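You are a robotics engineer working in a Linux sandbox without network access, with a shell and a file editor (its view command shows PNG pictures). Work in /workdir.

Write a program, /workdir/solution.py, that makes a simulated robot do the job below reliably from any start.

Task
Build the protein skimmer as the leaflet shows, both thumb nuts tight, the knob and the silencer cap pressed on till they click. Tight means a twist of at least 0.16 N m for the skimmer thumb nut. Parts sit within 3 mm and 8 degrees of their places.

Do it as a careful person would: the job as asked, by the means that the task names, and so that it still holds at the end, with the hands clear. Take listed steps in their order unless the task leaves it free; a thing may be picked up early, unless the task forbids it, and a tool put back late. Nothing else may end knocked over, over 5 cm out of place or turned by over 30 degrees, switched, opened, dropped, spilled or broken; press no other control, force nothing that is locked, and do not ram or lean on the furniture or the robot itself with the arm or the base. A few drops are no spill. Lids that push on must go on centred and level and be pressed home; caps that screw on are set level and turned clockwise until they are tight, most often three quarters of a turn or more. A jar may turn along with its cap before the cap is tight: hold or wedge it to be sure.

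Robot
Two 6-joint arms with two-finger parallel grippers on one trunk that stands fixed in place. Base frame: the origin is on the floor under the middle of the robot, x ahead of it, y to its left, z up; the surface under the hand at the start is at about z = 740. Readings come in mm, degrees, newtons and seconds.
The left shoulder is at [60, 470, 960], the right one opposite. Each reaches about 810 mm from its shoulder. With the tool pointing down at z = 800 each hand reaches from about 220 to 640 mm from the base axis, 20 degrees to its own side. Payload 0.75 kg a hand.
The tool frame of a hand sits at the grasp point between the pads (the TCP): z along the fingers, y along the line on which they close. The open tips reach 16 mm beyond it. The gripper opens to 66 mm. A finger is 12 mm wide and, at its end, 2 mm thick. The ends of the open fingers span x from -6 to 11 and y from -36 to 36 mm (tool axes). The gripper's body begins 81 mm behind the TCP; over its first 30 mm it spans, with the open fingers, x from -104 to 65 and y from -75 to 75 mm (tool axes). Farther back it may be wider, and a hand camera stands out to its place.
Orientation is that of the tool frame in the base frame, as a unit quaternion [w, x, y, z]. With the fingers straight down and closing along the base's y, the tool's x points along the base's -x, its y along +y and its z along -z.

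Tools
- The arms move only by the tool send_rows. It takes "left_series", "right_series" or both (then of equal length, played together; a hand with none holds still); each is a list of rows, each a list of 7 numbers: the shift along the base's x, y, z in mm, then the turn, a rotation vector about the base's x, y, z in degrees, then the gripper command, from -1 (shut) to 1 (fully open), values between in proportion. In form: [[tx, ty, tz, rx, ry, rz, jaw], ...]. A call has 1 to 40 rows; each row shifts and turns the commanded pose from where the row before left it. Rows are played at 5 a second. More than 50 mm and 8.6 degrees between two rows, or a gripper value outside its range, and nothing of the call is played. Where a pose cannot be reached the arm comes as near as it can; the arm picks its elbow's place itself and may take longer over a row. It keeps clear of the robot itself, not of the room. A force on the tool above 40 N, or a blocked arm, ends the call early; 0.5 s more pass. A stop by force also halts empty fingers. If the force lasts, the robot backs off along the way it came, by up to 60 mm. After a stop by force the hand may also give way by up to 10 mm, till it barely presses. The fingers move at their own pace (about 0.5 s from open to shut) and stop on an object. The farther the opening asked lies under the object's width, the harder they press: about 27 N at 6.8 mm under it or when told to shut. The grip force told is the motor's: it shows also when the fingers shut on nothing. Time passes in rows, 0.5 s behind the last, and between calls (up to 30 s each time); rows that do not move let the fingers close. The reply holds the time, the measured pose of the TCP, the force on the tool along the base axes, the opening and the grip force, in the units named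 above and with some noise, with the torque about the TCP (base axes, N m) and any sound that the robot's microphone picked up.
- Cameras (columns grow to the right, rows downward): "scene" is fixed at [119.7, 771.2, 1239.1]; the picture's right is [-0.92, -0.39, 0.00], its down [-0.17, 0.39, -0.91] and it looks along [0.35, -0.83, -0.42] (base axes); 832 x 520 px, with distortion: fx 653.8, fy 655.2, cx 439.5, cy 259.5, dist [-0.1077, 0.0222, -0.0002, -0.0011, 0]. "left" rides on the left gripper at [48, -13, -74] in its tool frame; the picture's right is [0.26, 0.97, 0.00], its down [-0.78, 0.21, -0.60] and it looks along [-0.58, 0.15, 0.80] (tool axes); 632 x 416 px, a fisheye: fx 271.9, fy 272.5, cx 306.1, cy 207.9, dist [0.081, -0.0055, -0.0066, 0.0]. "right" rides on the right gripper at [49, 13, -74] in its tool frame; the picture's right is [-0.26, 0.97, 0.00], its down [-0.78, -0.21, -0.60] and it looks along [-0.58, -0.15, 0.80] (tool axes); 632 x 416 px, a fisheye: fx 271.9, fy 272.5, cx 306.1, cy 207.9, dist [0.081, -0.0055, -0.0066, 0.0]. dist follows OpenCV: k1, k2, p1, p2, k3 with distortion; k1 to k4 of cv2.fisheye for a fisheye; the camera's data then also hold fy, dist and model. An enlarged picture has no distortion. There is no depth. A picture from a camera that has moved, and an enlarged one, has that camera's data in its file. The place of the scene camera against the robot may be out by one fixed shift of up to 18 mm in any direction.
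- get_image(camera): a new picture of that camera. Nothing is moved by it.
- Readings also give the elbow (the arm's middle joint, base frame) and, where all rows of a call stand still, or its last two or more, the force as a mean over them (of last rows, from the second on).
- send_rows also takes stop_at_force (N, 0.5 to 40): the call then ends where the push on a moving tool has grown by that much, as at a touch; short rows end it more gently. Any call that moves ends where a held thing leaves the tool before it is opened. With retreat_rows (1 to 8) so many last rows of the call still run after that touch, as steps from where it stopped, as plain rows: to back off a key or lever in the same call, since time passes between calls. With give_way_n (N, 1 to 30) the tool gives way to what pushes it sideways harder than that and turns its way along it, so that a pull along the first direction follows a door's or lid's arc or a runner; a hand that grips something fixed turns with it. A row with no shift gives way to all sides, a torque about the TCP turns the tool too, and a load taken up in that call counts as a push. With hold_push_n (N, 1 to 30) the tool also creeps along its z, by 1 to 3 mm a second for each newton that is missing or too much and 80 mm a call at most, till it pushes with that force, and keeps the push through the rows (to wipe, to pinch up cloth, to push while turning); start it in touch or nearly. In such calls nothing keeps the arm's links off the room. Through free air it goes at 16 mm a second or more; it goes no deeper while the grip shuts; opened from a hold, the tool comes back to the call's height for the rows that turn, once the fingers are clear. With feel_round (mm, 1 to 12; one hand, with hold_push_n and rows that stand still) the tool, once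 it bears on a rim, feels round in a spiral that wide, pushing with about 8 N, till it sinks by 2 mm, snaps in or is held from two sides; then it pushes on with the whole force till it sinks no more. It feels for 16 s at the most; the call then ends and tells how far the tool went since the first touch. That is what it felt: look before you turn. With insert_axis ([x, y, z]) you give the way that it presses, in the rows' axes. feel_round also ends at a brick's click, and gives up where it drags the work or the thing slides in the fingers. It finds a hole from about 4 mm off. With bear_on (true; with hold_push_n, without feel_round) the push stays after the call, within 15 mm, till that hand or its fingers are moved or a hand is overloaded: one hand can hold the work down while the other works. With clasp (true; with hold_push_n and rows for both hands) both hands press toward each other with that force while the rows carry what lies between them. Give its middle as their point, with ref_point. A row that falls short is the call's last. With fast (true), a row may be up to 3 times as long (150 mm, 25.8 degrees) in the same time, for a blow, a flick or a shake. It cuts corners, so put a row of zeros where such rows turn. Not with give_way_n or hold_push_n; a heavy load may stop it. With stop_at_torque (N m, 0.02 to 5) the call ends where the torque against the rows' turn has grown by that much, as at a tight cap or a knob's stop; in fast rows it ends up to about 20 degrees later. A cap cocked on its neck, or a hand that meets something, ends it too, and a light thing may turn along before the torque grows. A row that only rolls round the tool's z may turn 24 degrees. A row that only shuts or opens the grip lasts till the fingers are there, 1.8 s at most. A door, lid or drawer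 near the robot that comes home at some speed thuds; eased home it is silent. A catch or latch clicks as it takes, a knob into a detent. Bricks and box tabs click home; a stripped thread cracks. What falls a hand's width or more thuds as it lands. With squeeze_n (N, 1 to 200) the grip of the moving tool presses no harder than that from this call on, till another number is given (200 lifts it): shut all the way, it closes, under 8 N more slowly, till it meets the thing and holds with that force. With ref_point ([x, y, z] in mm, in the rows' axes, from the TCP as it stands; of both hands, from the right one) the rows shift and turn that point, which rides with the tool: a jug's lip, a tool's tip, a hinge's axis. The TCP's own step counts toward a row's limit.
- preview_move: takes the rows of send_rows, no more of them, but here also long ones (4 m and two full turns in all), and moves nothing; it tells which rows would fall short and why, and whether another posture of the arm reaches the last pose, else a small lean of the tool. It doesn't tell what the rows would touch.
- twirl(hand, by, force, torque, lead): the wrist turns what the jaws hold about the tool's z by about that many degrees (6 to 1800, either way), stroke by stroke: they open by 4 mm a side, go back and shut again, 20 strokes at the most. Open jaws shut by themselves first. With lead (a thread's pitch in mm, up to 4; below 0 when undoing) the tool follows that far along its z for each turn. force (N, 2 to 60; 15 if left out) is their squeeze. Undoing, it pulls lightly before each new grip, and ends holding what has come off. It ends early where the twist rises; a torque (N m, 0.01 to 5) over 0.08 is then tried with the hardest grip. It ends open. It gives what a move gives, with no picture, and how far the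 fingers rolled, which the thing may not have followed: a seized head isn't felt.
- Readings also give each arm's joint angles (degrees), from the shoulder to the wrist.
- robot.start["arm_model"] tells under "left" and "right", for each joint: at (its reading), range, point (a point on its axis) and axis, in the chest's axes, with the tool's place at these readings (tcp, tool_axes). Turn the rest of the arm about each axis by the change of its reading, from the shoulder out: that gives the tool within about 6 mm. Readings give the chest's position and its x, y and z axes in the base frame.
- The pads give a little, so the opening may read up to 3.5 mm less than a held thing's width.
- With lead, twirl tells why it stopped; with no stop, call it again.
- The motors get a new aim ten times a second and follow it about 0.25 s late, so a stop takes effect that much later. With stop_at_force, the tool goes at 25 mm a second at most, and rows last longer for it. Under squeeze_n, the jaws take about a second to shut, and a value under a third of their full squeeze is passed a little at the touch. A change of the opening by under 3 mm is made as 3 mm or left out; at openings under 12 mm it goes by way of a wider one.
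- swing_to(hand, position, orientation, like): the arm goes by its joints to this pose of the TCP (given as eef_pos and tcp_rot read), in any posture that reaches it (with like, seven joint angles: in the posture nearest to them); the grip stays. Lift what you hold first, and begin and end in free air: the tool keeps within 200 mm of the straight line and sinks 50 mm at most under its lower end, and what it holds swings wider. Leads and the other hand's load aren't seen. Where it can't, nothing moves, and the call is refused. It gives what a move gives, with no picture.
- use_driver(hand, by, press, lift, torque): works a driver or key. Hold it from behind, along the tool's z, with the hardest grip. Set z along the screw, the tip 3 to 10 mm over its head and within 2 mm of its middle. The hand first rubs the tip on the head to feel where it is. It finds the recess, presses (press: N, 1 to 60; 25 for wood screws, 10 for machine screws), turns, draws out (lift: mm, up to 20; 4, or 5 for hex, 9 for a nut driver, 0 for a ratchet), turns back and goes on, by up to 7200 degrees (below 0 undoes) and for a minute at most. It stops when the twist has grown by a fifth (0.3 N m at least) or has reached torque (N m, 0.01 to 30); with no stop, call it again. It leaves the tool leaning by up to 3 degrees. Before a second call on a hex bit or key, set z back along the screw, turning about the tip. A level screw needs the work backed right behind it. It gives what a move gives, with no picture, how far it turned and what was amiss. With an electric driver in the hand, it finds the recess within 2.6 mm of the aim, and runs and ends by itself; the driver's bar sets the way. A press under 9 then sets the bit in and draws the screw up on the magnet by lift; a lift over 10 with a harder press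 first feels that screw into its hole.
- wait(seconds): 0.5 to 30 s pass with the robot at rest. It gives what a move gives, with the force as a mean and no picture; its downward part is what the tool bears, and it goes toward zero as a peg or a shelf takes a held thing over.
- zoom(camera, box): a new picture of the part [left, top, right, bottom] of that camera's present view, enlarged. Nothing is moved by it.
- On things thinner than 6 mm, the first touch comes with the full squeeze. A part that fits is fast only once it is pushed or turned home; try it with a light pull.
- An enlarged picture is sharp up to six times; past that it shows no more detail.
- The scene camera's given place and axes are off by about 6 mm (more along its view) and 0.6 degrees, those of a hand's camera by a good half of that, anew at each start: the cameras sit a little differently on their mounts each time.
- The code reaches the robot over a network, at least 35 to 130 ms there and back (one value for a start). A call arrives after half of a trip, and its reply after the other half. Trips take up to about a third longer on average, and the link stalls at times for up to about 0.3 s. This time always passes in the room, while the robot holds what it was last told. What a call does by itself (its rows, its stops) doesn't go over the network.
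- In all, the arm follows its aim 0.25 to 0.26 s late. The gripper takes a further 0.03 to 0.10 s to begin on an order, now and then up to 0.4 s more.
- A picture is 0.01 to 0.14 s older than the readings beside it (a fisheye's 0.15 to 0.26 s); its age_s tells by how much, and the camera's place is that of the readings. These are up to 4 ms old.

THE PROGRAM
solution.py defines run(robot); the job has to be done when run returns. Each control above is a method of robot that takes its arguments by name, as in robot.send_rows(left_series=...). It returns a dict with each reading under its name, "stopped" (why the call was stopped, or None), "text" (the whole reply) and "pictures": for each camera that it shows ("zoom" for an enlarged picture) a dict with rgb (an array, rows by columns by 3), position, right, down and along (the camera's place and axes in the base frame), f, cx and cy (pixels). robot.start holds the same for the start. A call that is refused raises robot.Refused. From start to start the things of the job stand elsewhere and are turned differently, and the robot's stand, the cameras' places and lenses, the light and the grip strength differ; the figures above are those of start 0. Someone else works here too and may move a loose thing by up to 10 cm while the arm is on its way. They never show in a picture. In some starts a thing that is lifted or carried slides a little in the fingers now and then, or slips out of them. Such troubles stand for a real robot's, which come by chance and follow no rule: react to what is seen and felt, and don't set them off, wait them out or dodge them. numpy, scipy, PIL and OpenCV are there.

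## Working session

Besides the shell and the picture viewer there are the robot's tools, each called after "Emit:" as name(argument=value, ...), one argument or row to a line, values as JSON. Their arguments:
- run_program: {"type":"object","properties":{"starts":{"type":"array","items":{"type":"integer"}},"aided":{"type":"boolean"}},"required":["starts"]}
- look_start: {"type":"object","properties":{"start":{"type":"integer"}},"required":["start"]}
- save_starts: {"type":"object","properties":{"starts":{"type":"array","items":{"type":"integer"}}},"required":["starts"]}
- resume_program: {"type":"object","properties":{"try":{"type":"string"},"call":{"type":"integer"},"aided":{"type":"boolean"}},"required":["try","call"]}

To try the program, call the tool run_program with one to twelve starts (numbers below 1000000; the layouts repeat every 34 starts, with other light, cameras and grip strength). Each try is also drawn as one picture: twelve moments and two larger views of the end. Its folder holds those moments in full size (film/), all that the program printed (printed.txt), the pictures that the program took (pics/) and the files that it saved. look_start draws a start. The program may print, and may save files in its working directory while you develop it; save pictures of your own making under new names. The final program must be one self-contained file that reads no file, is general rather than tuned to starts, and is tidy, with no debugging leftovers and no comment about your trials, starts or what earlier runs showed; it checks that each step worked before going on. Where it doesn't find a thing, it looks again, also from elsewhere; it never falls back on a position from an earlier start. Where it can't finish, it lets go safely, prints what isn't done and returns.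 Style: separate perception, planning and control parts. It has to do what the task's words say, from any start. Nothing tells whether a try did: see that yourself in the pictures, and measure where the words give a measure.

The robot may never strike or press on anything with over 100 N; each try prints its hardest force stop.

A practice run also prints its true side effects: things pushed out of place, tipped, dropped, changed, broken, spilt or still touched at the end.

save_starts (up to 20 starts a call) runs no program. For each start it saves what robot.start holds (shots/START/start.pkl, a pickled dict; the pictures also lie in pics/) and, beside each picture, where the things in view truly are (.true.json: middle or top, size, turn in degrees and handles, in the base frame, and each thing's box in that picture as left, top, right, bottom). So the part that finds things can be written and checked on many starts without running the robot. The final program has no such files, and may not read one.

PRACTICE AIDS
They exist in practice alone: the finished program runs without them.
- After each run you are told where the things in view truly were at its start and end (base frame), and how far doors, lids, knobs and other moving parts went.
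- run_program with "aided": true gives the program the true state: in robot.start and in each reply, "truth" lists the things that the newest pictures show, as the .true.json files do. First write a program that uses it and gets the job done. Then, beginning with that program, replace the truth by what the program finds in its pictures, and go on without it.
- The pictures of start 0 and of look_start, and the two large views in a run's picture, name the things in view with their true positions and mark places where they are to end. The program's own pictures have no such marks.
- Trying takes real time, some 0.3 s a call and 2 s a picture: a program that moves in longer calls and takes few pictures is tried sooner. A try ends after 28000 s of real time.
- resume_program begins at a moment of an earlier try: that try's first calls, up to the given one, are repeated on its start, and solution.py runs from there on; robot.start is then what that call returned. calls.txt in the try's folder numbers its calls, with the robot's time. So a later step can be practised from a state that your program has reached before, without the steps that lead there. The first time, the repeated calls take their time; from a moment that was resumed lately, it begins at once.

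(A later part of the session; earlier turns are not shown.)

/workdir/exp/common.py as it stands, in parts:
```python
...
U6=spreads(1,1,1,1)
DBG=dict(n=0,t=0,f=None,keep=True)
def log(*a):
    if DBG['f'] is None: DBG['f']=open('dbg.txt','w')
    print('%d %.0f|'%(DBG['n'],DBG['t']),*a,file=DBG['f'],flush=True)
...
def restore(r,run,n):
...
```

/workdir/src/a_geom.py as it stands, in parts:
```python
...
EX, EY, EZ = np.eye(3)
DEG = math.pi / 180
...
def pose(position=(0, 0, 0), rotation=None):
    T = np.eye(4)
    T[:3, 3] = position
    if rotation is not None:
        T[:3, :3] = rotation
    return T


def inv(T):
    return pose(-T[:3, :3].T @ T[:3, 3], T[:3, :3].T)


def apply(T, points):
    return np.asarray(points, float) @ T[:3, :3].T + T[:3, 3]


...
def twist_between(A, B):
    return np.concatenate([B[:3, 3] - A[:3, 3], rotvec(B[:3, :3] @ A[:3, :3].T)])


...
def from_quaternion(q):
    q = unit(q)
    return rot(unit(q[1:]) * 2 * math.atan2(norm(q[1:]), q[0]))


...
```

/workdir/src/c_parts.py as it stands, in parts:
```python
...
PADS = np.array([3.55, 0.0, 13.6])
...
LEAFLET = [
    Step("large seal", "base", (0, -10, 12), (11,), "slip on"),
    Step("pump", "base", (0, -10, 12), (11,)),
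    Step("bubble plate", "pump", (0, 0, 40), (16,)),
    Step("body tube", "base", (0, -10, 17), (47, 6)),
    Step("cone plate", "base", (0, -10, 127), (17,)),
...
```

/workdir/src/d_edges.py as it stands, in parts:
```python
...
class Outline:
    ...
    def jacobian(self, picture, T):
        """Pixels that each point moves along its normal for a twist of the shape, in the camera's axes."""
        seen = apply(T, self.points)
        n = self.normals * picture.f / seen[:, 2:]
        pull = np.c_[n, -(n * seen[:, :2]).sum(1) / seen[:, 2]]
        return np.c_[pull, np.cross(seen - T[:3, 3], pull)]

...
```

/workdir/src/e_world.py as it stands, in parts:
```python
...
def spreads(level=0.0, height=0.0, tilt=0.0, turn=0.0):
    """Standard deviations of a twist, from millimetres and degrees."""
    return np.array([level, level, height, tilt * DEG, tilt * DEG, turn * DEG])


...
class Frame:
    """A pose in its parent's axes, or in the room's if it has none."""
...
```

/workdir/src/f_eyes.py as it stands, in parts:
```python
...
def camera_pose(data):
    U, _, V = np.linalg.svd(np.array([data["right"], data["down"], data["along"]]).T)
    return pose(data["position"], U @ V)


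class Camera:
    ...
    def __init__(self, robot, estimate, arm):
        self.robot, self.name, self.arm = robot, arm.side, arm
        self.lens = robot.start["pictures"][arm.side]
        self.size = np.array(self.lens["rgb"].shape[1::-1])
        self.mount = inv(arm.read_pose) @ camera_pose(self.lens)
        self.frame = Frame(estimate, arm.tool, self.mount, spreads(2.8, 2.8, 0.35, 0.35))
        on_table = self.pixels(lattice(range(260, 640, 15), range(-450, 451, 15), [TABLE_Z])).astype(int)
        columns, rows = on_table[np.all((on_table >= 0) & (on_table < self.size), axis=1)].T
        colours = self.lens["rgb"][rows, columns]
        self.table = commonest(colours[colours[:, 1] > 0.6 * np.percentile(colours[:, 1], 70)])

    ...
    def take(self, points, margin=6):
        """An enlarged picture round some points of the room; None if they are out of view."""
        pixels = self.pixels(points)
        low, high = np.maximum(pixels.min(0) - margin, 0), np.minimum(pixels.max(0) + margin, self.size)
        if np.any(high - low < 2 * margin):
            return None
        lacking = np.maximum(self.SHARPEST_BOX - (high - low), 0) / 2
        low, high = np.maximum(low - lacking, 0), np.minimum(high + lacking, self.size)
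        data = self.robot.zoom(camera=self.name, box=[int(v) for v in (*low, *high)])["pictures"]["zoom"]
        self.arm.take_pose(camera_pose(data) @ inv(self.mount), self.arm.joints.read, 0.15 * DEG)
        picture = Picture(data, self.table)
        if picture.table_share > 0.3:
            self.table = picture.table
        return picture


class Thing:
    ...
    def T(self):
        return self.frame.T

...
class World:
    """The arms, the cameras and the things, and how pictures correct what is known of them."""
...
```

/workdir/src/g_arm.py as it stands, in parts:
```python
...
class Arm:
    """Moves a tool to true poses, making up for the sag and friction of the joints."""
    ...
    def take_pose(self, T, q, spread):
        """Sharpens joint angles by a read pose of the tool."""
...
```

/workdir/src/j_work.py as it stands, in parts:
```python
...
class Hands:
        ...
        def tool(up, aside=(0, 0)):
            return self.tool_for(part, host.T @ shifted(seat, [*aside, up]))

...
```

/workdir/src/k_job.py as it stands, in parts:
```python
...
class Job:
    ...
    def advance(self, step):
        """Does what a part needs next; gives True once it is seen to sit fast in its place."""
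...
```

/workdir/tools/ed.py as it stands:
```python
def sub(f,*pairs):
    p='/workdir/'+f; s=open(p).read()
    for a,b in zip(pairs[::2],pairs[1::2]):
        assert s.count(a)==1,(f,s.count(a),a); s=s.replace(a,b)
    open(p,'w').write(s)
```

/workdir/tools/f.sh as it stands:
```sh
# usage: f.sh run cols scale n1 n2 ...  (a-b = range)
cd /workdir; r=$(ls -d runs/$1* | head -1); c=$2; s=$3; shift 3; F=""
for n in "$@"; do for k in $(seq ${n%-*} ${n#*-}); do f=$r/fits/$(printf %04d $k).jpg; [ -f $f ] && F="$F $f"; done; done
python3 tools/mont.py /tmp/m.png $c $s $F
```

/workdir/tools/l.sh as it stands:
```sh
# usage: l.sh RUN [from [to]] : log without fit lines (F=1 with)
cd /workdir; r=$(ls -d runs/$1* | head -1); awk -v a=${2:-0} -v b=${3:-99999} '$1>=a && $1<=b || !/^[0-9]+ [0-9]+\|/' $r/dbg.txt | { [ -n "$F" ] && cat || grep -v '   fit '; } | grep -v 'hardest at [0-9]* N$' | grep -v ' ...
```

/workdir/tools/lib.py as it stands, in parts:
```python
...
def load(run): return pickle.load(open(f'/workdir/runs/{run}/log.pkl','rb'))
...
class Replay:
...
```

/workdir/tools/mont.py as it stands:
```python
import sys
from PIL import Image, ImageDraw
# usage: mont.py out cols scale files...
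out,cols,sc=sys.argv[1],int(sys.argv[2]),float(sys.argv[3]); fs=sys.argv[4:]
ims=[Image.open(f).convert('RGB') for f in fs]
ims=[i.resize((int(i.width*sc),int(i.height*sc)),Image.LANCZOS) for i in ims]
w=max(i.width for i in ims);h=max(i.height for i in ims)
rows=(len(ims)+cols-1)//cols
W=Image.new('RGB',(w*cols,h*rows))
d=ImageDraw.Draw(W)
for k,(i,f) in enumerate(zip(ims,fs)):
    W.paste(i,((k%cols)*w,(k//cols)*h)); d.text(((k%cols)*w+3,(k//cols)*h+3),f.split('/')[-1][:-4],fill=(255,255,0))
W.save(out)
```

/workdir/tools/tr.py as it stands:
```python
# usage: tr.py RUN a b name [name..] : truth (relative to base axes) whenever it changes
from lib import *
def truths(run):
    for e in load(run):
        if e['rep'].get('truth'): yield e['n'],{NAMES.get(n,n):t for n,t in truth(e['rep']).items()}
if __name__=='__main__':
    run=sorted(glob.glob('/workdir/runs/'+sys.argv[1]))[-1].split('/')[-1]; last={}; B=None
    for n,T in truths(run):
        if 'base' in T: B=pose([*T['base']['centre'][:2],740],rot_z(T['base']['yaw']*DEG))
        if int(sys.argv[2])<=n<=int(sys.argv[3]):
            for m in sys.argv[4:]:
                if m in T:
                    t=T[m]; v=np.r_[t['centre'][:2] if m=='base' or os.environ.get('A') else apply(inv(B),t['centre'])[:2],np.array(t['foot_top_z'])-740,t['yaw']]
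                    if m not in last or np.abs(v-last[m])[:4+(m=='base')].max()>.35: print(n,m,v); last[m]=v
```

```bash
cd /workdir; sh tools/f.sh 031_start2 4 0.7 1277 1278 1286 1287 1300 1301 1347 1348; cp /tmp/m.png /tmp/a.png;  sh tools/f.sh 031_start11 4 0.7 1051 1052 1057 1058 1111 1112 1116 1117; F=1 sh tools/l.sh 031_start2 1276 1302 | grep fit | cut -d' ' -f1,4-
```

```text
1277 right cone plate q0.69 n450 [-0.1 -0.4 -0.3 -0. 0.1 -0.2]
1277 right neck tube q0.51 n450 [-0.1 -0. 0.1 -0.4 0.2 0.1]
1277 right small seal q0.82 n450 [0.7 0.9 0.3 0.3 0. 0.2]
1278 left cone plate q0.71 n450 [ 0.3 0.2 -0.1 -0. 0.1 -0. ]
1278 left neck tube q0.62 n384 [ 0.1 -0.1 0. 0.2 -0. -0. ]
1278 left small seal q0.74 n450 [-0.9 -1. 0.1 -0. -0. -0.2]
1286 right cone plate q0.68 n450 [ 0.2 0. -0.1 0. -0. 0. ]
1286 right neck tube q0.50 n359 [ 0.1 -0.7 0.4 -0.2 0.1 -0. ]
1286 right small seal q0.82 n450 [ 0.6 0.6 0.1 0. -0.2 0.1]
1287 left cone plate q0.69 n450 [ 0.4 0.1 -0.1 -0. 0.1 0. ]
1287 left neck tube q0.63 n343 [ 0.2 -0.3 0.2 -0. 0. 0. ]
1287 left small seal q0.67 n450 [-0.9 -1.1 0.2 -0. 0. -0.2]
1292 right cone plate q0.69 n450 [-0.2 0.1 -0.1 0. -0. -0. ]
1292 right neck tube q0.49 n349 [-0.9 -0.3 0.3 -0.2 -0.2 0. ]
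1292 right small seal q0.82 n450 [ 0.5 0.5 -0.3 -0. 0. 0.1]
1293 left cone plate q0.67 n450 [ 0.6 0.2 -0.1 -0. 0.1 0. ]
1293 left neck tube q0.63 n367 [-0.1 0.2 0.2 0.2 0. 0.1]
1293 left small seal q0.71 n450 [-0.9 -1.2 0.3 -0. 0. -0.2]
1300 right cone plate q0.68 n450 [ 0. -0.2 -0.2 0. -0. 0. ]
1300 right neck tube q0.47 n349 [-0.5 -0. 0.3 -0.1 -0.1 -0.1]
1300 right small seal q0.81 n450 [ 0.5 0.4 -0.4 -0.1 -0.1 0.1]
1301 left cone plate q0.68 n450 [ 0.3 -0. 0.2 -0. 0.1 0.1]
1301 left neck tube q0.65 n358 [ 0.1 -0.1 0.1 0.3 0.1 0.2]
1301 left small seal q0.78 n450 [-0.8 -1.1 0.3 -0. 0. -0.1]
```

View /tmp/a.png

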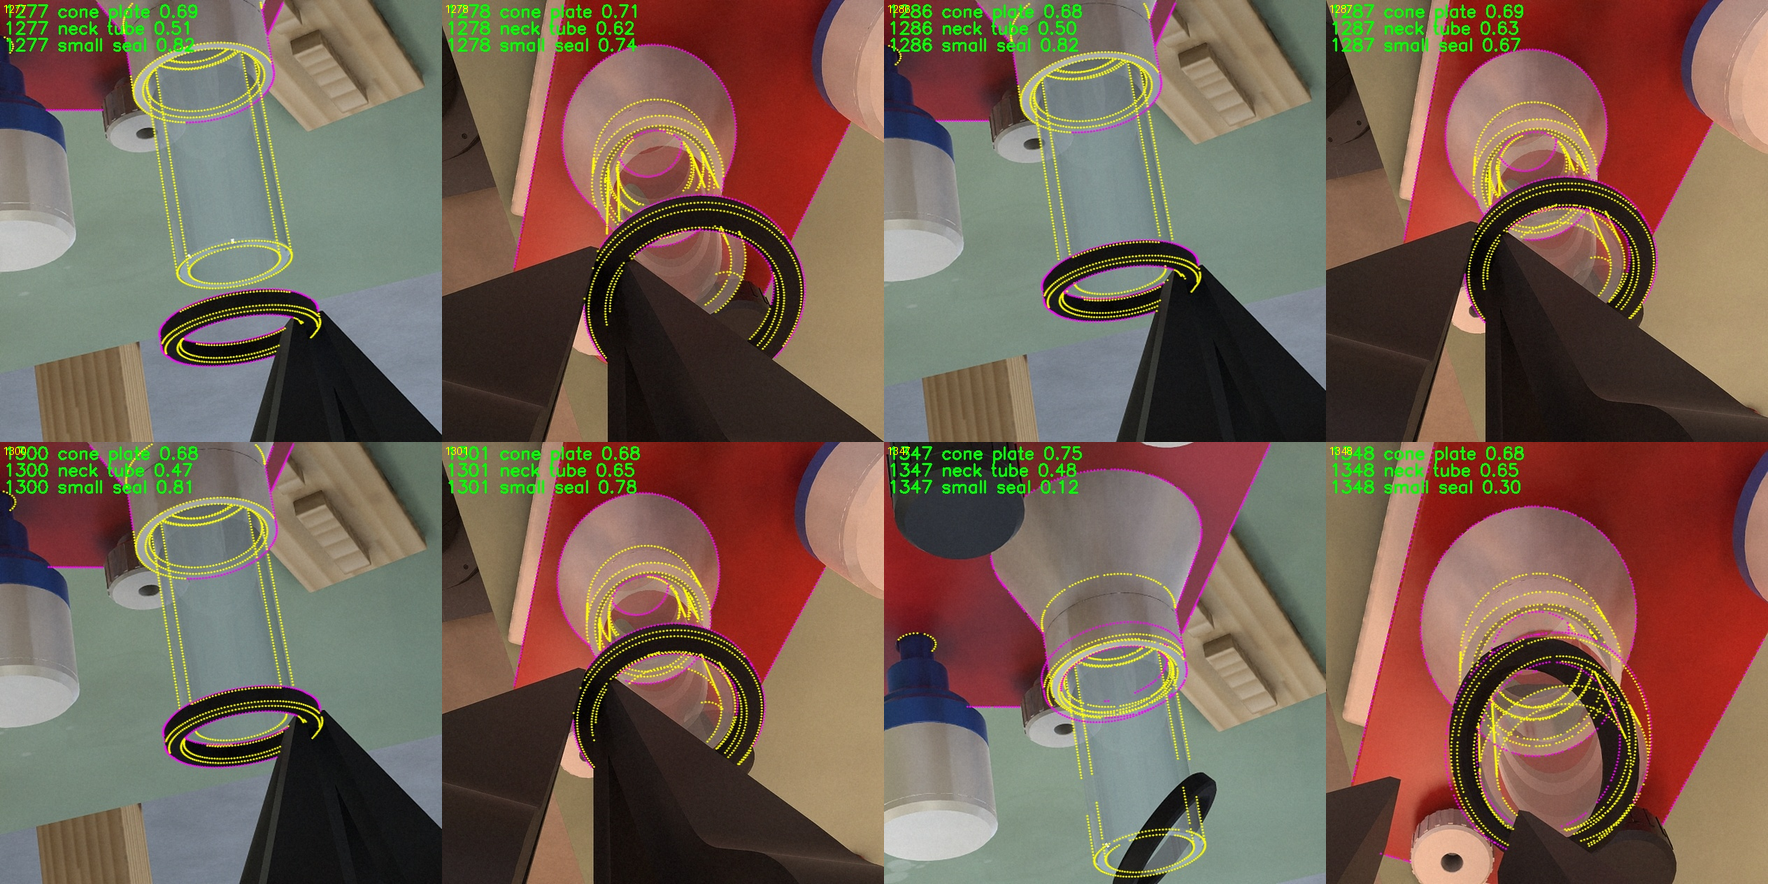

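```bash
cd /workdir; cat > tools/rp.py <<'E'
"""replay from a checkpoint offline: from rp import *; w,J=resume(run,n)"""
from lib import *
def resume(run,n):
    r=Replay(run); r.k=n; r.n=n; rep=[e for e in r.L[:n+1] if e['call']!='zoom'][-1]['rep']; r.start=rep
    DBG['f']=sys.stdout; w=restore(r,run,n); return w,Job(w)
E
cat > /tmp/b.py <<'E'
import sys; sys.path.insert(0,'/workdir/tools')
from rp import *
w,J=resume('031_start2',1263); T=w.things; plain=World.accept
def st():
    a=w.arms[0]; P=inv(T['cone plate'].T)
    return 'play',twist_between(np.eye(4),a.tool.local)/U6,'tool',apply(P@a.T,PADS)[:2],'seal',(P@T['small seal'].T)[:2,3],'necktop',apply(P@T['neck tube'].T,63.6*EZ)[:2]
def acc(w,c,f,fr):
    plain(w,c,f,fr); print(c.robot.k,c.name[0],[t.name for t in T.values() if t.frame is fr][0][:5],*st())
World.accept=acc; pm=Hands.measure
def me(*a): print('   before',*st()); pm(*a)
Hands.measure=me
try: J.advance(LEAFLET[14])
except AssertionError as e: print(e)
E
python3 /tmp/b.py | tr -s ' ' | head -50
```

```text
1263 0| pick small seal left lean 0 cost 3.1
1266 l small play [ 0. -0.01 0.01 0. 0. 0. ] tool [-170.68 -106.91] seal [-183.92 -101.29] necktop [-0.29 0.03]
1263 0| at [-0.25 0.61 -0.08 0.21 0.03 -0.04]
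1263 0| width 4.2
1272 l small play [ 0.01 -0.01 0. 0. 0. 0. ] tool [-169.34 -105.26] seal [-184.49 -98.57] necktop [-0.29 0.03]
 before play [ 0. -0. 0. 0. 0. 0.] tool [ -1.5 -15.73] seal [-0.59 0.78] necktop [-0.29 0.03]
1277 r cone play [ 0. -0. 0. 0. 0. 0.] tool [ -1.36 -15.67] seal [-0.51 0.85] necktop [-0.29 0.02]
1277 r neck play [ 0. -0. 0. 0. 0. 0.] tool [ -1.33 -15.66] seal [-0.48 0.86] necktop [-0.68 -0.1 ]
1277 r small play [ 0.02 0.05 -0.01 0. 0. -0. ] tool [ -1.42 -15.5 ] seal [-1.51 1.07] necktop [-0.68 -0.1 ]
1278 l cone play [-0.05 -0.01 -0.02 -0.01 0. 0. ] tool [ -2.36 -15.24] seal [-2.86 1.42] necktop [-0.67 -0.13]
1278 l neck play [-0.05 -0.04 -0.02 -0.02 -0.01 0.01] tool [ -2.38 -15.3 ] seal [-3.03 1.4 ] necktop [-0.39 0.03]
1278 l small play [-0.07 -0.04 -0.15 0.02 -0.02 0.01] tool [ -2.47 -15.2 ] seal [-1.9 1.29] necktop [-0.42 0.02]
1263 0| measured [-1.84 0.55 63.75] tilt 0.7 F [-6.1 9.9 -3.9]
1263 0| aligned [0. 0.] [-0.09 0.09 52.01]
1263 0| landed [ 0.34 -0.11 49.21] [ 4.5 -6.6 11.2]
1263 0| pushed 1 [ 0.17 0.02 49.23] [-7.6 12.9 1. ]
1263 0| pushed 6 [ 0.21 0.13 48.88] [-1.6 1.5 11.2]
 before play [-0.03 -0.02 -0.08 0.01 -0.01 0.01] tool [ -0.74 -16.46] seal [-0.17 0.04] necktop [-0.42 0.02]
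1286 r cone play [-0.03 -0.01 -0.08 0.01 -0.01 0. ] tool [ -0.76 -16.56] seal [-0.18 -0.06] necktop [-0.43 0.03]
1286 r neck play [-0.04 -0.01 -0.08 0.01 -0.01 0. ] tool [ -0.81 -16.6 ] seal [-0.2 -0.1] necktop [-0.48 0.12]
1286 r small play [ 0.01 0.08 -0.08 0.01 -0.01 0. ] tool [ -0.88 -16.41] seal [-0.99 0.16] necktop [-0.49 0.12]
1287 l cone play [-0.11 -0.06 -0.09 0. -0.01 0.01] tool [ -2.26 -16.11] seal [-2.88 0.56] necktop [-0.46 0.08]
1287 l neck play [-0.12 -0.14 -0.03 -0.02 0. 0.02] tool [ -2.24 -16.23] seal [-3.14 0.49] necktop [-0.38 0.22]
1287 l small play [-0.1 -0.09 -0.19 0.02 -0.01 0.02] tool [ -2.34 -16.14] seal [-1.83 0.38] necktop [-0.42 0.21]
1263 0| measured [-1.32 -0.56 49.24] tilt 0.3 F [-0.9 1.1 11.9]
(1291, 'send_rows', 'wait')
```

```bash
cd /workdir; cat > /tmp/b.py <<'E'
import sys; sys.path.insert(0,'/workdir/tools')
from lib import *
for k in (2,3,11,12,14,15,16):
    L=load('031_start%d'%k); s=L[0]['rep']
    for side in ('left','right'):
        rp=lambda r:pose(r[side+'_eef_pos'],from_quaternion(r[side+'_tcp_rot']))
        M=inv(rp(s))@camera_pose(s['pictures'][side]); D=[]; last=s
        for e in L[1:]:
            if e['call']=='zoom':
                if e['kw']['camera']==side: D.append(twist_between(M,inv(rp(last))@camera_pose(e['rep']['pictures']['zoom']))/U6)
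            else: last=e['rep']
        D=np.array(D); print(k,side,len(D),np.median(D,0),D.std(0))
print({k:v for k,v in s['pictures']['left'].items() if k!='rgb'}); e=[e for e in L if e['call']=='zoom'][5]; print({k:v for k,v in e['rep']['pictures']['zoom'].items() if k!='rgb'},[k for k in e['rep']])
E
python3 /tmp/b.py | tr -s ' '
```

```text
2 left 204 [ 0.92 0.59 -0.18 -0.1 0.06 0.07] [0.41 0.4 0.21 0.06 0.05 0.04]
2 right 188 [-0.09 0.72 -0.26 -0.05 0.15 -0.01] [0.3 0.44 0.19 0.05 0.05 0.04]
3 left 153 [-1.24 0.27 0.44 0.01 -0.04 0.02] [0.41 0.49 0.26 0.05 0.05 0.05]
3 right 157 [-1.38 -0.23 0.12 -0.01 0.08 -0.01] [0.58 0.52 0.33 0.05 0.05 0.05]
11 left 145 [ 0.82 0.87 -0.04 -0.08 0.1 0.04] [0.43 0.47 0.24 0.06 0.05 0.05]
11 right 203 [-0.16 0.56 -0.14 0.05 0.1 -0.07] [0.56 0.55 0.21 0.06 0.06 0.05]
12 left 46 [-0.58 0.64 -0.13 0.05 0.09 -0.02] [0.36 0.38 0.27 0.06 0.06 0.04]
12 right 77 [-1.83 0.38 0.61 0.15 -0.13 -0.02] [0.74 0.27 0.35 0.07 0.06 0.05]
14 left 199 [ 0.6 1.54 0. -0.03 -0.07 -0.04] [0.68 0.62 0.32 0.07 0.07 0.05]
14 right 212 [-0.55 1.38 -0.38 -0.05 -0.03 -0.04] [0.57 0.61 0.23 0.07 0.06 0.05]
15 left 175 [-0.24 1.55 0.46 0.07 -0.02 -0.05] [0.25 0.46 0.28 0.04 0.05 0.04]
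15 right 175 [-1.35 1.01 0.04 -0.02 0.02 0.02] [0.62 0.68 0.24 0.05 0.06 0.05]
16 left 155 [-0.88 0.1 0.24 0.04 -0.04 0.01] [0.63 0.64 0.35 0.05 0.04 0.04]
16 right 163 [-1.48 0.1 0.51 -0.01 -0.02 -0.06] [0.71 0.58 0.44 0.05 0.05 0.04]
{'position': array([ 301. , 35.2, 1083.2]), 'right': array([-0.25, 0.97, 0.02]), 'down': array([0.79, 0.19, 0.59]), 'along': array([ 0.57, 0.17, -0.81]), 'f': 271.9, 'cx': 306.1, 'cy': 207.9, 'fy': 272.5, 'dist': array([ 0.08, -0.01, -0.01, 0. ]), 'model': 'fisheye', 'age_s': 0.18}
{'position': array([ 461.7, 173. , 1088.1]), 'right': array([ 0.9 , -0.36, 0.24]), 'down': array([-0.43, -0.66, 0.62]), 'along': array([-0.07, -0.66, -0.75]), 'f': 657.9, 'cx': 289.7, 'cy': 481.6, 'age_s': 0.185} ['stopped', 'text', '2.42 times; it has an f, cx and cy of its own', 'truth', 'pictures']
```

```bash
cd /workdir; cat > /tmp/b.py <<'E'
import sys; sys.path.insert(0,'/workdir/tools')
from lib import *
for k in (2,12,14):
    L=load('031_start%d'%k); s=L[0]['rep']
    for side in ('left','right'):
        rp=lambda r:pose(r[side+'_eef_pos'],from_quaternion(r[side+'_tcp_rot']))
        A=[];b=[];B=[];c=[]; last=s; M=inv(rp(s))@camera_pose(s['pictures'][side])
        for e in L[1:]:
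            if e['call']=='zoom':
                if e['kw']['camera']==side:
                    T=rp(last); C=camera_pose(e['rep']['pictures']['zoom']); A.append(np.c_[T[:3,:3],np.eye(3)]); b.append((C-T)[:3,3]); c.append(twist_between(T@M,C)[3:]/DEG)
            else: last=e['rep']
        A=np.vstack(A)
        for y in (b,c):
            y=np.concatenate(y); x=np.linalg.lstsq(A,y,rcond=None)[0]; print(k,side,x,(A@x-y).std().round(3),end=' | ')
        print()
np.set_printoptions(precision=6); print(s['pictures']['left']['right'],s['left_tcp_rot'],[e for e in L if e['call']=='zoom'][5]['rep']['pictures']['zoom']['right'])
E
python3 /tmp/b.py | tr -s ' '
```

```text
2 left [ 48.59 -12.84 -74.01 0.79 0.28 -0.07] 0.172 | 2 left [-0.09 0.09 0.08 -0.04 -0.04 0.01] 0.048 | 
2 right [ 48.58 12.83 -73.94 -0.13 -0.77 0.79] 0.169 | 2 right [-0.09 0.14 0. -0.02 -0.05 -0. ] 0.046 | 
12 left [ 48.55 -12.86 -74.21 0.11 -0.97 -0.27] 0.206 | 12 left [ 0.06 0. -0.04 0.1 0.03 -0.03] 0.045 | 
12 right [ 48.57 12.84 -73.93 -0.79 0.39 0.87] 0.162 | 12 right [ 0.18 -0.05 0.01 0.1 0.02 0.02] 0.047 | 
14 left [ 48.55 -12.86 -74.03 1.23 -0.37 -0.14] 0.171 | 14 left [-0.09 -0.03 -0.05 -0.08 0.05 -0.02] 0.046 | 
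14 right [ 48.57 12.89 -73.95 -0.92 -0.82 1.18] 0.176 | 14 right [-0.06 -0.1 -0.08 -0.08 0.06 -0.03] 0.05 | 
[-0.2512 0.9678 0.0194] [-0.007, 0.002, 1.0, 0.009] [ 0.871 -0.4618 0.1673]
```

```bash
cd /workdir; python3 - <<'E'
import sys; sys.path.insert(0,'tools')
from ed import sub
sub('src/f_eyes.py','''        self.arm.take_pose(camera_pose(data) @ inv(self.mount), self.arm.joints.read, 0.15 * DEG)
''','','''        self.mount = inv(arm.read_pose) @ camera_pose(self.lens)
        self.frame = Frame(estimate, arm.tool, self.mount, spreads(2.8, 2.8, 0.35, 0.35))
''','''        self.frame = Frame(estimate, arm.tool, inv(arm.read_pose) @ camera_pose(self.lens), spreads(2.8, 2.8, 0.35, 0.35))
''')
E
for r in runs/031_* runs/028_*; do echo -n "${r#runs/} "; grep -v '   fit ' $r/dbg.txt | grep -v TEXT | grep -B1 'FITTED .* seal' | grep -v '^--' | cut -d'|' -f2 | sed 's/ F \[.*//; s/FITTED//; s/False//; s/measured//; s/seal//' | tr -s ' ' | tr '\n' ' '; echo; done
```

```text
031_start11  [ 0.14 1.38 10.31] tilt 0.4  large [-0.14 1.71 9.2 ] tilt 1.4  
031_start12  [-0.4 1.29 9.4 ] tilt 0.3  large [-0.66 2.58 6.78] tilt 13.6  
031_start13  [-0.33 -0.17 8.78] tilt 0.2  large [-0.87 -0.2 9.47] tilt 0.3   [-0.04 0.6 47.57] tilt 0.3  small [-0.3 0.37 47.93] tilt 0.3  
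031_start14  [0.63 0.72 9.66] tilt 0.1  large [0.38 1.38 9.72] tilt 0.4   [ 0.63 1.08 49.16] tilt 1.6  small [ 0.59 0.36 46.24] tilt 14.6  
031_start15  [-0.07 1.52 10. ] tilt 0.3  large [-0.12 1.01 8.69] tilt 1.2   [ 1.47 0.55 48.77] tilt 0.2  small [ 0.97 0.75 48.54] tilt 0.3  
031_start16  [-0.02 0.42 9.27] tilt 0.3  large [-0.06 0.4 9.23] tilt 0.3   [-0.31 -0.08 48.91] tilt 0.4  small [-0.06 0.04 48.86] tilt 0.5  
031_start2  [0.04 1.35 9.99] tilt 0.6  large [0.25 1.23 9.54] tilt 0.5  
031_start3  [-0.33 -0.42 8.75] tilt 0.2  large [-0.74 -0.36 9.23] tilt 0.5   [ 0.47 1.69 47.81] tilt 1.6  small [ 0.36 1.12 48.97] tilt 2.1  
031_start4  [-1.03 -0.59 8.98] tilt 0.1  large [-1.19 -0.45 9.56] tilt 0.3   [ 0.56 0.39 48.08] tilt 0.4  small [ 0.51 0.33 48.37] tilt 0.5  
031_start5  [1.29 1.04 9.63] tilt 0.2  large [1.17 0.8 9.79] tilt 0.1   [-0.32 -1.13 49.13] tilt 0.1  small [-0.23 -1.13 48.9 ] tilt 0.0  
031_start7  [-0.74 1.43 9.8 ] tilt 0.2  large [-0.61 1.42 8.97] tilt 1.1   [-0.54 1.03 48.19] tilt 1.0  small [-0.48 1.1 48.31] tilt 1.3  
031_start9  [ 1.25 -0.26 8.67] tilt 0.2  large [ 0.8 -1.14 9.35] tilt 0.3   [ 0.37 -0.29 48.14] tilt 0.2  small [-0.19 0.55 48.27] tilt 0.7  
028_start1  [ 0.72 0.27 10.57] tilt 0.3  large [1.17 0.24 9.36] tilt 0.3   [ 0.34 -0.69 48.8 ] tilt 0.4  small [ 0.05 0.51 44.8 ] tilt 6.3  
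028_start10  [-0.5 -0.26 9.22] tilt 0.2  large [-0.77 -0.23 9.67] tilt 0.3   [ 1.03 0.1 49.14] tilt 0.1  small [ 1.18 -0.29 48.55] tilt 0.2  
028_start2 
028_start4 
028_start6  [0.14 0.54 8.69] tilt 0.2  large [-0.37 0.5 9.2 ] tilt 0.4   [ 0.9 1.1 47.32] tilt 1.0  small [ 1.17 0.67 48.31] tilt 1.3  
028_start7 
028_start8  [ 1.03 -0.62 9.35] tilt 0.1  large [ 0.86 -0.62 9.48] tilt 0.1   [ 0.03 -0.57 48.78] tilt 0.3  small [ 0.3 -0.4 48.21] tilt 0.2  
028_start9  [ 0.91 1.48 10.15] tilt 0.3  large [0.56 1.27 8.93] tilt 1.0  
```

```bash
cd /workdir; sh tools/l.sh 031_start14 1205 1315 | grep -v aligned | cut -d' ' -f1,3- | cut -c1-90; python3 tools/tr.py 031_start14 1228 1265 'small seal' | awk 'NR%2==0'| tr -s ' '; ls runs/031_start14/fits | awk '$1>"1222" && $1<"1275"' | tr '\n' ' '; sh tools/l.sh 031_start12 180 236 | cut -d' ' -f1,3- | cut -c1-90
```

```text
1213 measured [ 2.5 0.62 67.43] tilt 0.7 F [ 8.8 -12.9 3.3]
1217 landed [ 0.27 -0.33 49.49] [ 10.5 -17.9 4.4]
1218 pushed 1 [ 0.33 -0.4 49.57] [ 4.6 -7.7 9.6]
1219 pushed 6 [ 0.21 -0.03 49.38] [-0.7 2.3 8.8]
1221 landed [ 0.77 0.78 49.63] [ 11.1 -16.9 4.4]
1222 pushed 1 [-0.1 0.9 49.67] [-6.3 10.2 -1.5]
1223 pushed 6 [ 0.18 0.64 49.06] [-7.3 10. 9. ]
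1226 measured [ 0.63 1.08 49.16] tilt 1.6 F [-5.3 10.8 9.3]
1232 FITTED small seal [ 0.59 0.36 46.24] tilt 14.6 False
1232 push small seal right lean 0
1246 sink 0.0 [-0.33 -0.09 46.36] [ 9.2 16.1 3.6]
1247 sink 0.0 [ 0.33 0.69 40.65] [-2. -2.6 2.6]
1248 sink 0.0 [ 0.26 -0.02 39.74] [-3. -5.1 0.8]
1249 sink 5.0 [ 0.32 0.75 39.2 ] [ -6.3 -10.9 2.1]
1250 sink 10.0 [-0.47 -0.12 37.9 ] [ 6.7 11.7 7.9]
1251 sink 10.0 [ 0.72 0.83 34.82] [ 3.8 6.4 14.4]
1252 sink 10.0 [-0.19 0.29 34.9 ] [ 6.3 11.5 9.5]
1253 sink 15.0 [-0.26 -0.52 34.82] [-3.7 -4.7 12. ]
1254 sink 20.0 [ 1.19 1.67 34.74] [-4.5 -8.6 16. ]
1255 sink 25.0 [-1. -0.84 34.54] [-0.3 -1.7 13.4]
1260 TROUBLE the small seal is not seen where it should be
1270 push small seal right lean 0
1278 TROUBLE the right hand met something
1288 push small seal right lean 0
1300 sink 0.0 [-0.71 0.75 41.3 ] [ 8.9 16.7 2.5]
1301 sink 0.0 [ 0.02 0.03 35.85] [ 8.5 14.7 3.2]
1302 sink 0.0 [ 1.55 2.06 34.99] [ 5.1 9.2 13.1]
1303 sink 5.0 [-0.49 0.32 35.48] [-6.1 -7.9 3.3]
1304 sink 10.0 [ 0. 0.59 35.27] [ 4.6 8.1 16.9]
1305 sink 15.0 [ 0.66 1.84 35.04] [-3.9 -5.1 13.8]
1306 sink 20.0 [-0.99 -0.96 35.14] [ 6.1 12. 16.6]
1307 sink 25.0 [ 1.6 1.94 34.48] [-6.7 -8.9 18.9]
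1312 TROUBLE the small seal is not seen where it should be
1241 small seal [ -1.52 -9.09 217. 234. 6. ]
1246 small seal [ -2.07 -7.79 217. 234. 6. ]
1248 small seal [ -0.77 -7.24 215. 235. 7. ]
1250 small seal [ -0.77 -7.24 212. 236. 6. ]
1252 small seal [ -1.7 -6.86 208. 239. 4. ]
1254 small seal [ -3.17 -5.19 208. 240. 4. ]
1256 small seal [ -0.22 -8.54 209. 238. 5. ]
1225.jpg 1226.jpg 1231.jpg 1232.jpg 1238.jpg 1239.jpg 1259.jpg 1260.jpg 1267.jpg 1270.jpg 182 measured [-0.4 1.29 9.4 ] tilt 0.3 F [ 1.5 -1.9 5.5]
188 FITTED large seal [-0.66 2.58 6.78] tilt 13.6 False
188 push large seal left lean 0
205 sink 0.0 [-1.19 0.28 0.51] [-8.9 12. 4.3]
206 sink 0.0 [-1.02 -0.98 -0.89] [-5.7 5.6 2.7]
207 sink 5.0 [-1.49 2.26 -3.53] [-1.9 0.4 -0.4]
213 TROUBLE the large seal is not seen where it should be
225 push large seal left lean 0
234 TROUBLE the left hand met something
```

```bash
cd /workdir; python3 tools/tr.py 031_start14 354 362 'cone plate' | tr -s ' '; python3 - <<'E'
import pickle
for run,n,s in (('031_start14',359,'left'),('028_start7',137,'left')):
    L=pickle.load(open(f'/workdir/runs/{run}/log.pkl','rb'))
    for e in L[n-5:n+2]:
        if e['call']!='zoom': r=e['rep']; print(e['n'],e['call'],r['time'],r[s+'_eef_pos'],r[s+'_grip_width'],len(e['kw'].get(s+'_series',[])))
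    print([r[:6] for r in L[n]['kw'][s+'_series'][:6]])
E
sh tools/l.sh 031_start3 1075 1104 | cut -c1-90;  grep 'fit.*collection cup' runs/031_start3/dbg.txt | head -8; sh tools/l.sh 031_start16 932 960 | cut -c1-130; sh tools/l.sh 031_start14 262 290 | cut -c1-100
```

```text
354 cone plate [-63.26 312.17 0. 50. -84. ]
355 cone plate [-63.08 314.4 0. 50. -85. ]
356 cone plate [-64.46 314.05 22. 73. -85. ]
359 cone plate [-71.15 308.74 0. 50. -83. ]
354 send_rows 439.5 [582.9, 223.8, 791.7] 48.0 1
355 send_rows 440.4 [583.2, 223.8, 791.8] 35.4 1
356 send_rows 441.8 [582.3, 224.1, 813.7] 35.4 4
357 wait 442.8 [582.5, 224.1, 814.2] 35.4 0
359 send_rows 445.3 [581.8, 225.4, 961.8] 0.0 17
360 swing_to 446.0 [581.8, 225.9, 961.7] 0.0 0
[[0.2, 1.3, 26.8, 0.03, 0.04, 0.07], [-2.0, 1.2, 29.1, 0.05, -0.02, 0.11], [-0.2, 0.1, 29.2, 0.01, -0.01, 0.12], [-2.4, 1.3, 29.0, 0.04, -0.01, 0.14], [-5.5, 1.7, 29.0, -0.18, 0.1, 0.08], [-7.4, 3.4, 28.3, 0.04, 0.02, 0.11]]
132 send_rows 193.6 [432.8, 3.9, 773.0] 62.4 17
133 send_rows 194.6 [433.3, 3.5, 772.9] 50.1 1
134 send_rows 195.9 [431.1, 7.9, 787.9] 50.1 4
135 wait 197.0 [431.2, 7.7, 788.4] 50.1 0
137 send_rows 199.4 [320.4, -4.7, 798.2] 0.0 5
138 swing_to 200.2 [320.8, -3.9, 798.3] 0.0 0
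[[-45.2, -1.4, -13.8, 1.24, 1.77, 2.48], [-38.2, -4.3, 1.5, -0.39, 0.39, 2.16], [-24.4, -1.0, 1.2, -0.26, 0.08, 1.41], [-10.3, -0.0, 0.6, -0.12, -0.01, 0.6], [-2.6, 0.0, 0.1, -0.03, -0.0, 0.15]]
1075 1552| PUSHED small seal [ 0.19 -0.75 0.48] tilt 1.5 True to -0.2
1075 1552| CHECKPOINT 15 collection cup
1075 1552| pick collection cup right lean 10 cost 0.2
1082 1563| at [-0.14 -0.64 0.18 -0.11 0.1 -0.33]
1083 1565| width 56.9
1086 1567| TROUBLE the collection cup is not seen in the fingers
1094 1576| TROUBLE the collection cup is not seen in the fingers
1078 1559|    fit right collection cup q0.62 n450 [-0.3 -0.4 -0.3 -0.  -0.   0. ]
1086 1567|    fit right collection cup q0.29 n450 [ 0.3 -0.2 -1.7 -0.1 -0.1  0. ]
1094 1576|    fit right collection cup q0.27 n450 [ 0.5 -0.  -1.9 -0.1 -0.3 -0.4]
1102 1583|    fit right collection cup q0.40 n450 [-0.6 -1.3 -1.  -4.5  3.4 -1.1]
1107 1595|    fit left collection cup q0.44 n450 [ 0.3 -1.2  1.2  4.5 -3.5 -1.4]
1108 1595|    fit right collection cup q0.55 n450 [-0.3  0.1 -1.   0.2 -0.  -1.1]
1113 1601|    fit left collection cup q0.48 n450 [ 0.6 -1.2 -0.3 -0.1  0.   0.1]
1114 1601|    fit right collection cup q0.55 n450 [-0.4 -0.4 -1.   0.1  0.   0.1]
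932 1349| FITTED knob [-0.88 1.11 1.01] tilt 0.4 True
932 1349| CHECKPOINT 11 foam
932 1349| pick foam right lean 20 cost 2.1
938 1359| at [-0.06 0.34 0.36 -0.05 0.19 0.19]
939 1360| width 16.6
940 1361| TEXT send_rows stopped in row 1 (right hand): the held thing left the tool; the commanded pose is now the measured one
941 1362| TROUBLE stopped in row 1 (right hand): the held thing left the tool; the commanded pose is now the measured one
955 1383| measured [ 9.37 -5.64 31.15] tilt 2.9 F [1.8 2.8 1.8]
958 1387| aligned [0. 0.] [ 0.53 -0.47 24.54]
959 1389| landed [-0.84 0.65 16.98] [2.1 4.1 2.8]
263 347| measured [-2.27 0.68 29.84] tilt 1.2 F [-1.1 0.8 2.5]
267 352| aligned [0. 0.] [ 0.52 0.78 18.78]
268 353| landed [-0.45 -0.24 14.51] [-6.3 12.3 1.1]
269 354| pushed 1 [ 0.25 -1.69 14.51] [-2.7 1.5 3.8]
270 356| pushed 6 [-2.07 1.78 5.44] [-4. 5.2 -0.6]
273 356| in fit: the pump is not seen where it should be
279 362| FITTED bubble plate [-2.66 0.22 4.54] tilt 1.3 True
279 362| push bubble plate left lean 0
290 374| sink 0.0 [-0.13 0.07 1.64] [-7. 11.8 5.4]
```

```bash
cd /workdir; cat > /tmp/b.py <<'E'
import sys,re,collections; sys.path.insert(0,'/workdir/tools')
from lib import *
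D=collections.defaultdict(list)
for k in (3,4,5,7,9,13):
    run='031_start%d'%k; L=load(run); name=None
    for l in open(f'/workdir/runs/{run}/dbg.txt'):
        m=re.match(r'(\d+) \d+\| (pick (.*) (left|right) lean|  width)',l)
        if m and m[3]: name=m[3]
        elif m and name:
            e=L[int(m[1])+1]
            if 'want' in e:
                J=jacobian(e['want'])[2]; dz=J@(e['got']-e['want']); D[name].append((dz,-dz/(J@(J/Arm.STIFFNESS))))
                if name=='base': print((e['got']-e['want'])/DEG, -J/Arm.STIFFNESS/DEG)
            name=None
for n,v in D.items(): print(n,np.mean(v,0),np.std(v,0))
E
python3 /tmp/b.py
```

```text
[ 0.06  0.61  0.51 -0.33 -0.23  0.02] [-0.    0.13  0.08 -0.37  0.05  0.  ]
[ 0.02  0.63  0.64  0.09 -0.35 -0.67] [ 0.    0.14  0.09 -0.59  0.04  0.  ]
[ 0.01  0.64  0.13 -0.38 -0.03  0.1 ] [ 0.    0.14  0.09 -0.35  0.07  0.  ]
[ 0.05  0.72  0.23 -0.68  0.13  0.36] [ 0.    0.13  0.08 -0.35  0.06 -0.  ]
[-0.    0.93 -0.02 -0.36  0.3   0.29] [-0.    0.13  0.08 -0.46  0.04 -0.  ]
[ 0.09  0.76 -0.01 -0.43  0.06  0.29] [ 0.    0.12  0.08 -0.27  0.07 -0.  ]
base [-9.47  3.86] [1.14 0.4 ]
large seal [ 0.2  -0.29] [0.4  0.66]
pump [-0.18  0.15] [0.43 0.29]
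bubble plate [ 0.7  -0.59] [0.61 0.25]
body tube [-0.06  0.11] [0.64 0.44]
cone plate [-1.93  1.23] [0.64 0.43]
first nut [ 1.75 -1.26] [1.52 0.87]
second nut [ 1.3  -0.95] [1.16 0.96]
air pipe [ 0.36 -0.22] [1.88 1.08]
outlet pipe [-0.04 -0.01] [1.95 0.91]
silencer [ 1.44 -0.73] [1.08 0.4 ]
knob [ 1.21 -0.94] [0.63 0.39]
foam [ 1.69 -1.07] [1.34 0.91]
silencer cap [ 0.69 -0.61] [1.03 0.88]
neck tube [ 1.65 -0.98] [1.19 0.52]
small seal [ 0.64 -0.52] [0.99 0.8 ]
collection cup [ 0.16 -0.12] [0.5  0.51]
cup lid [ 1.11 -0.82] [1.05 0.71]
```

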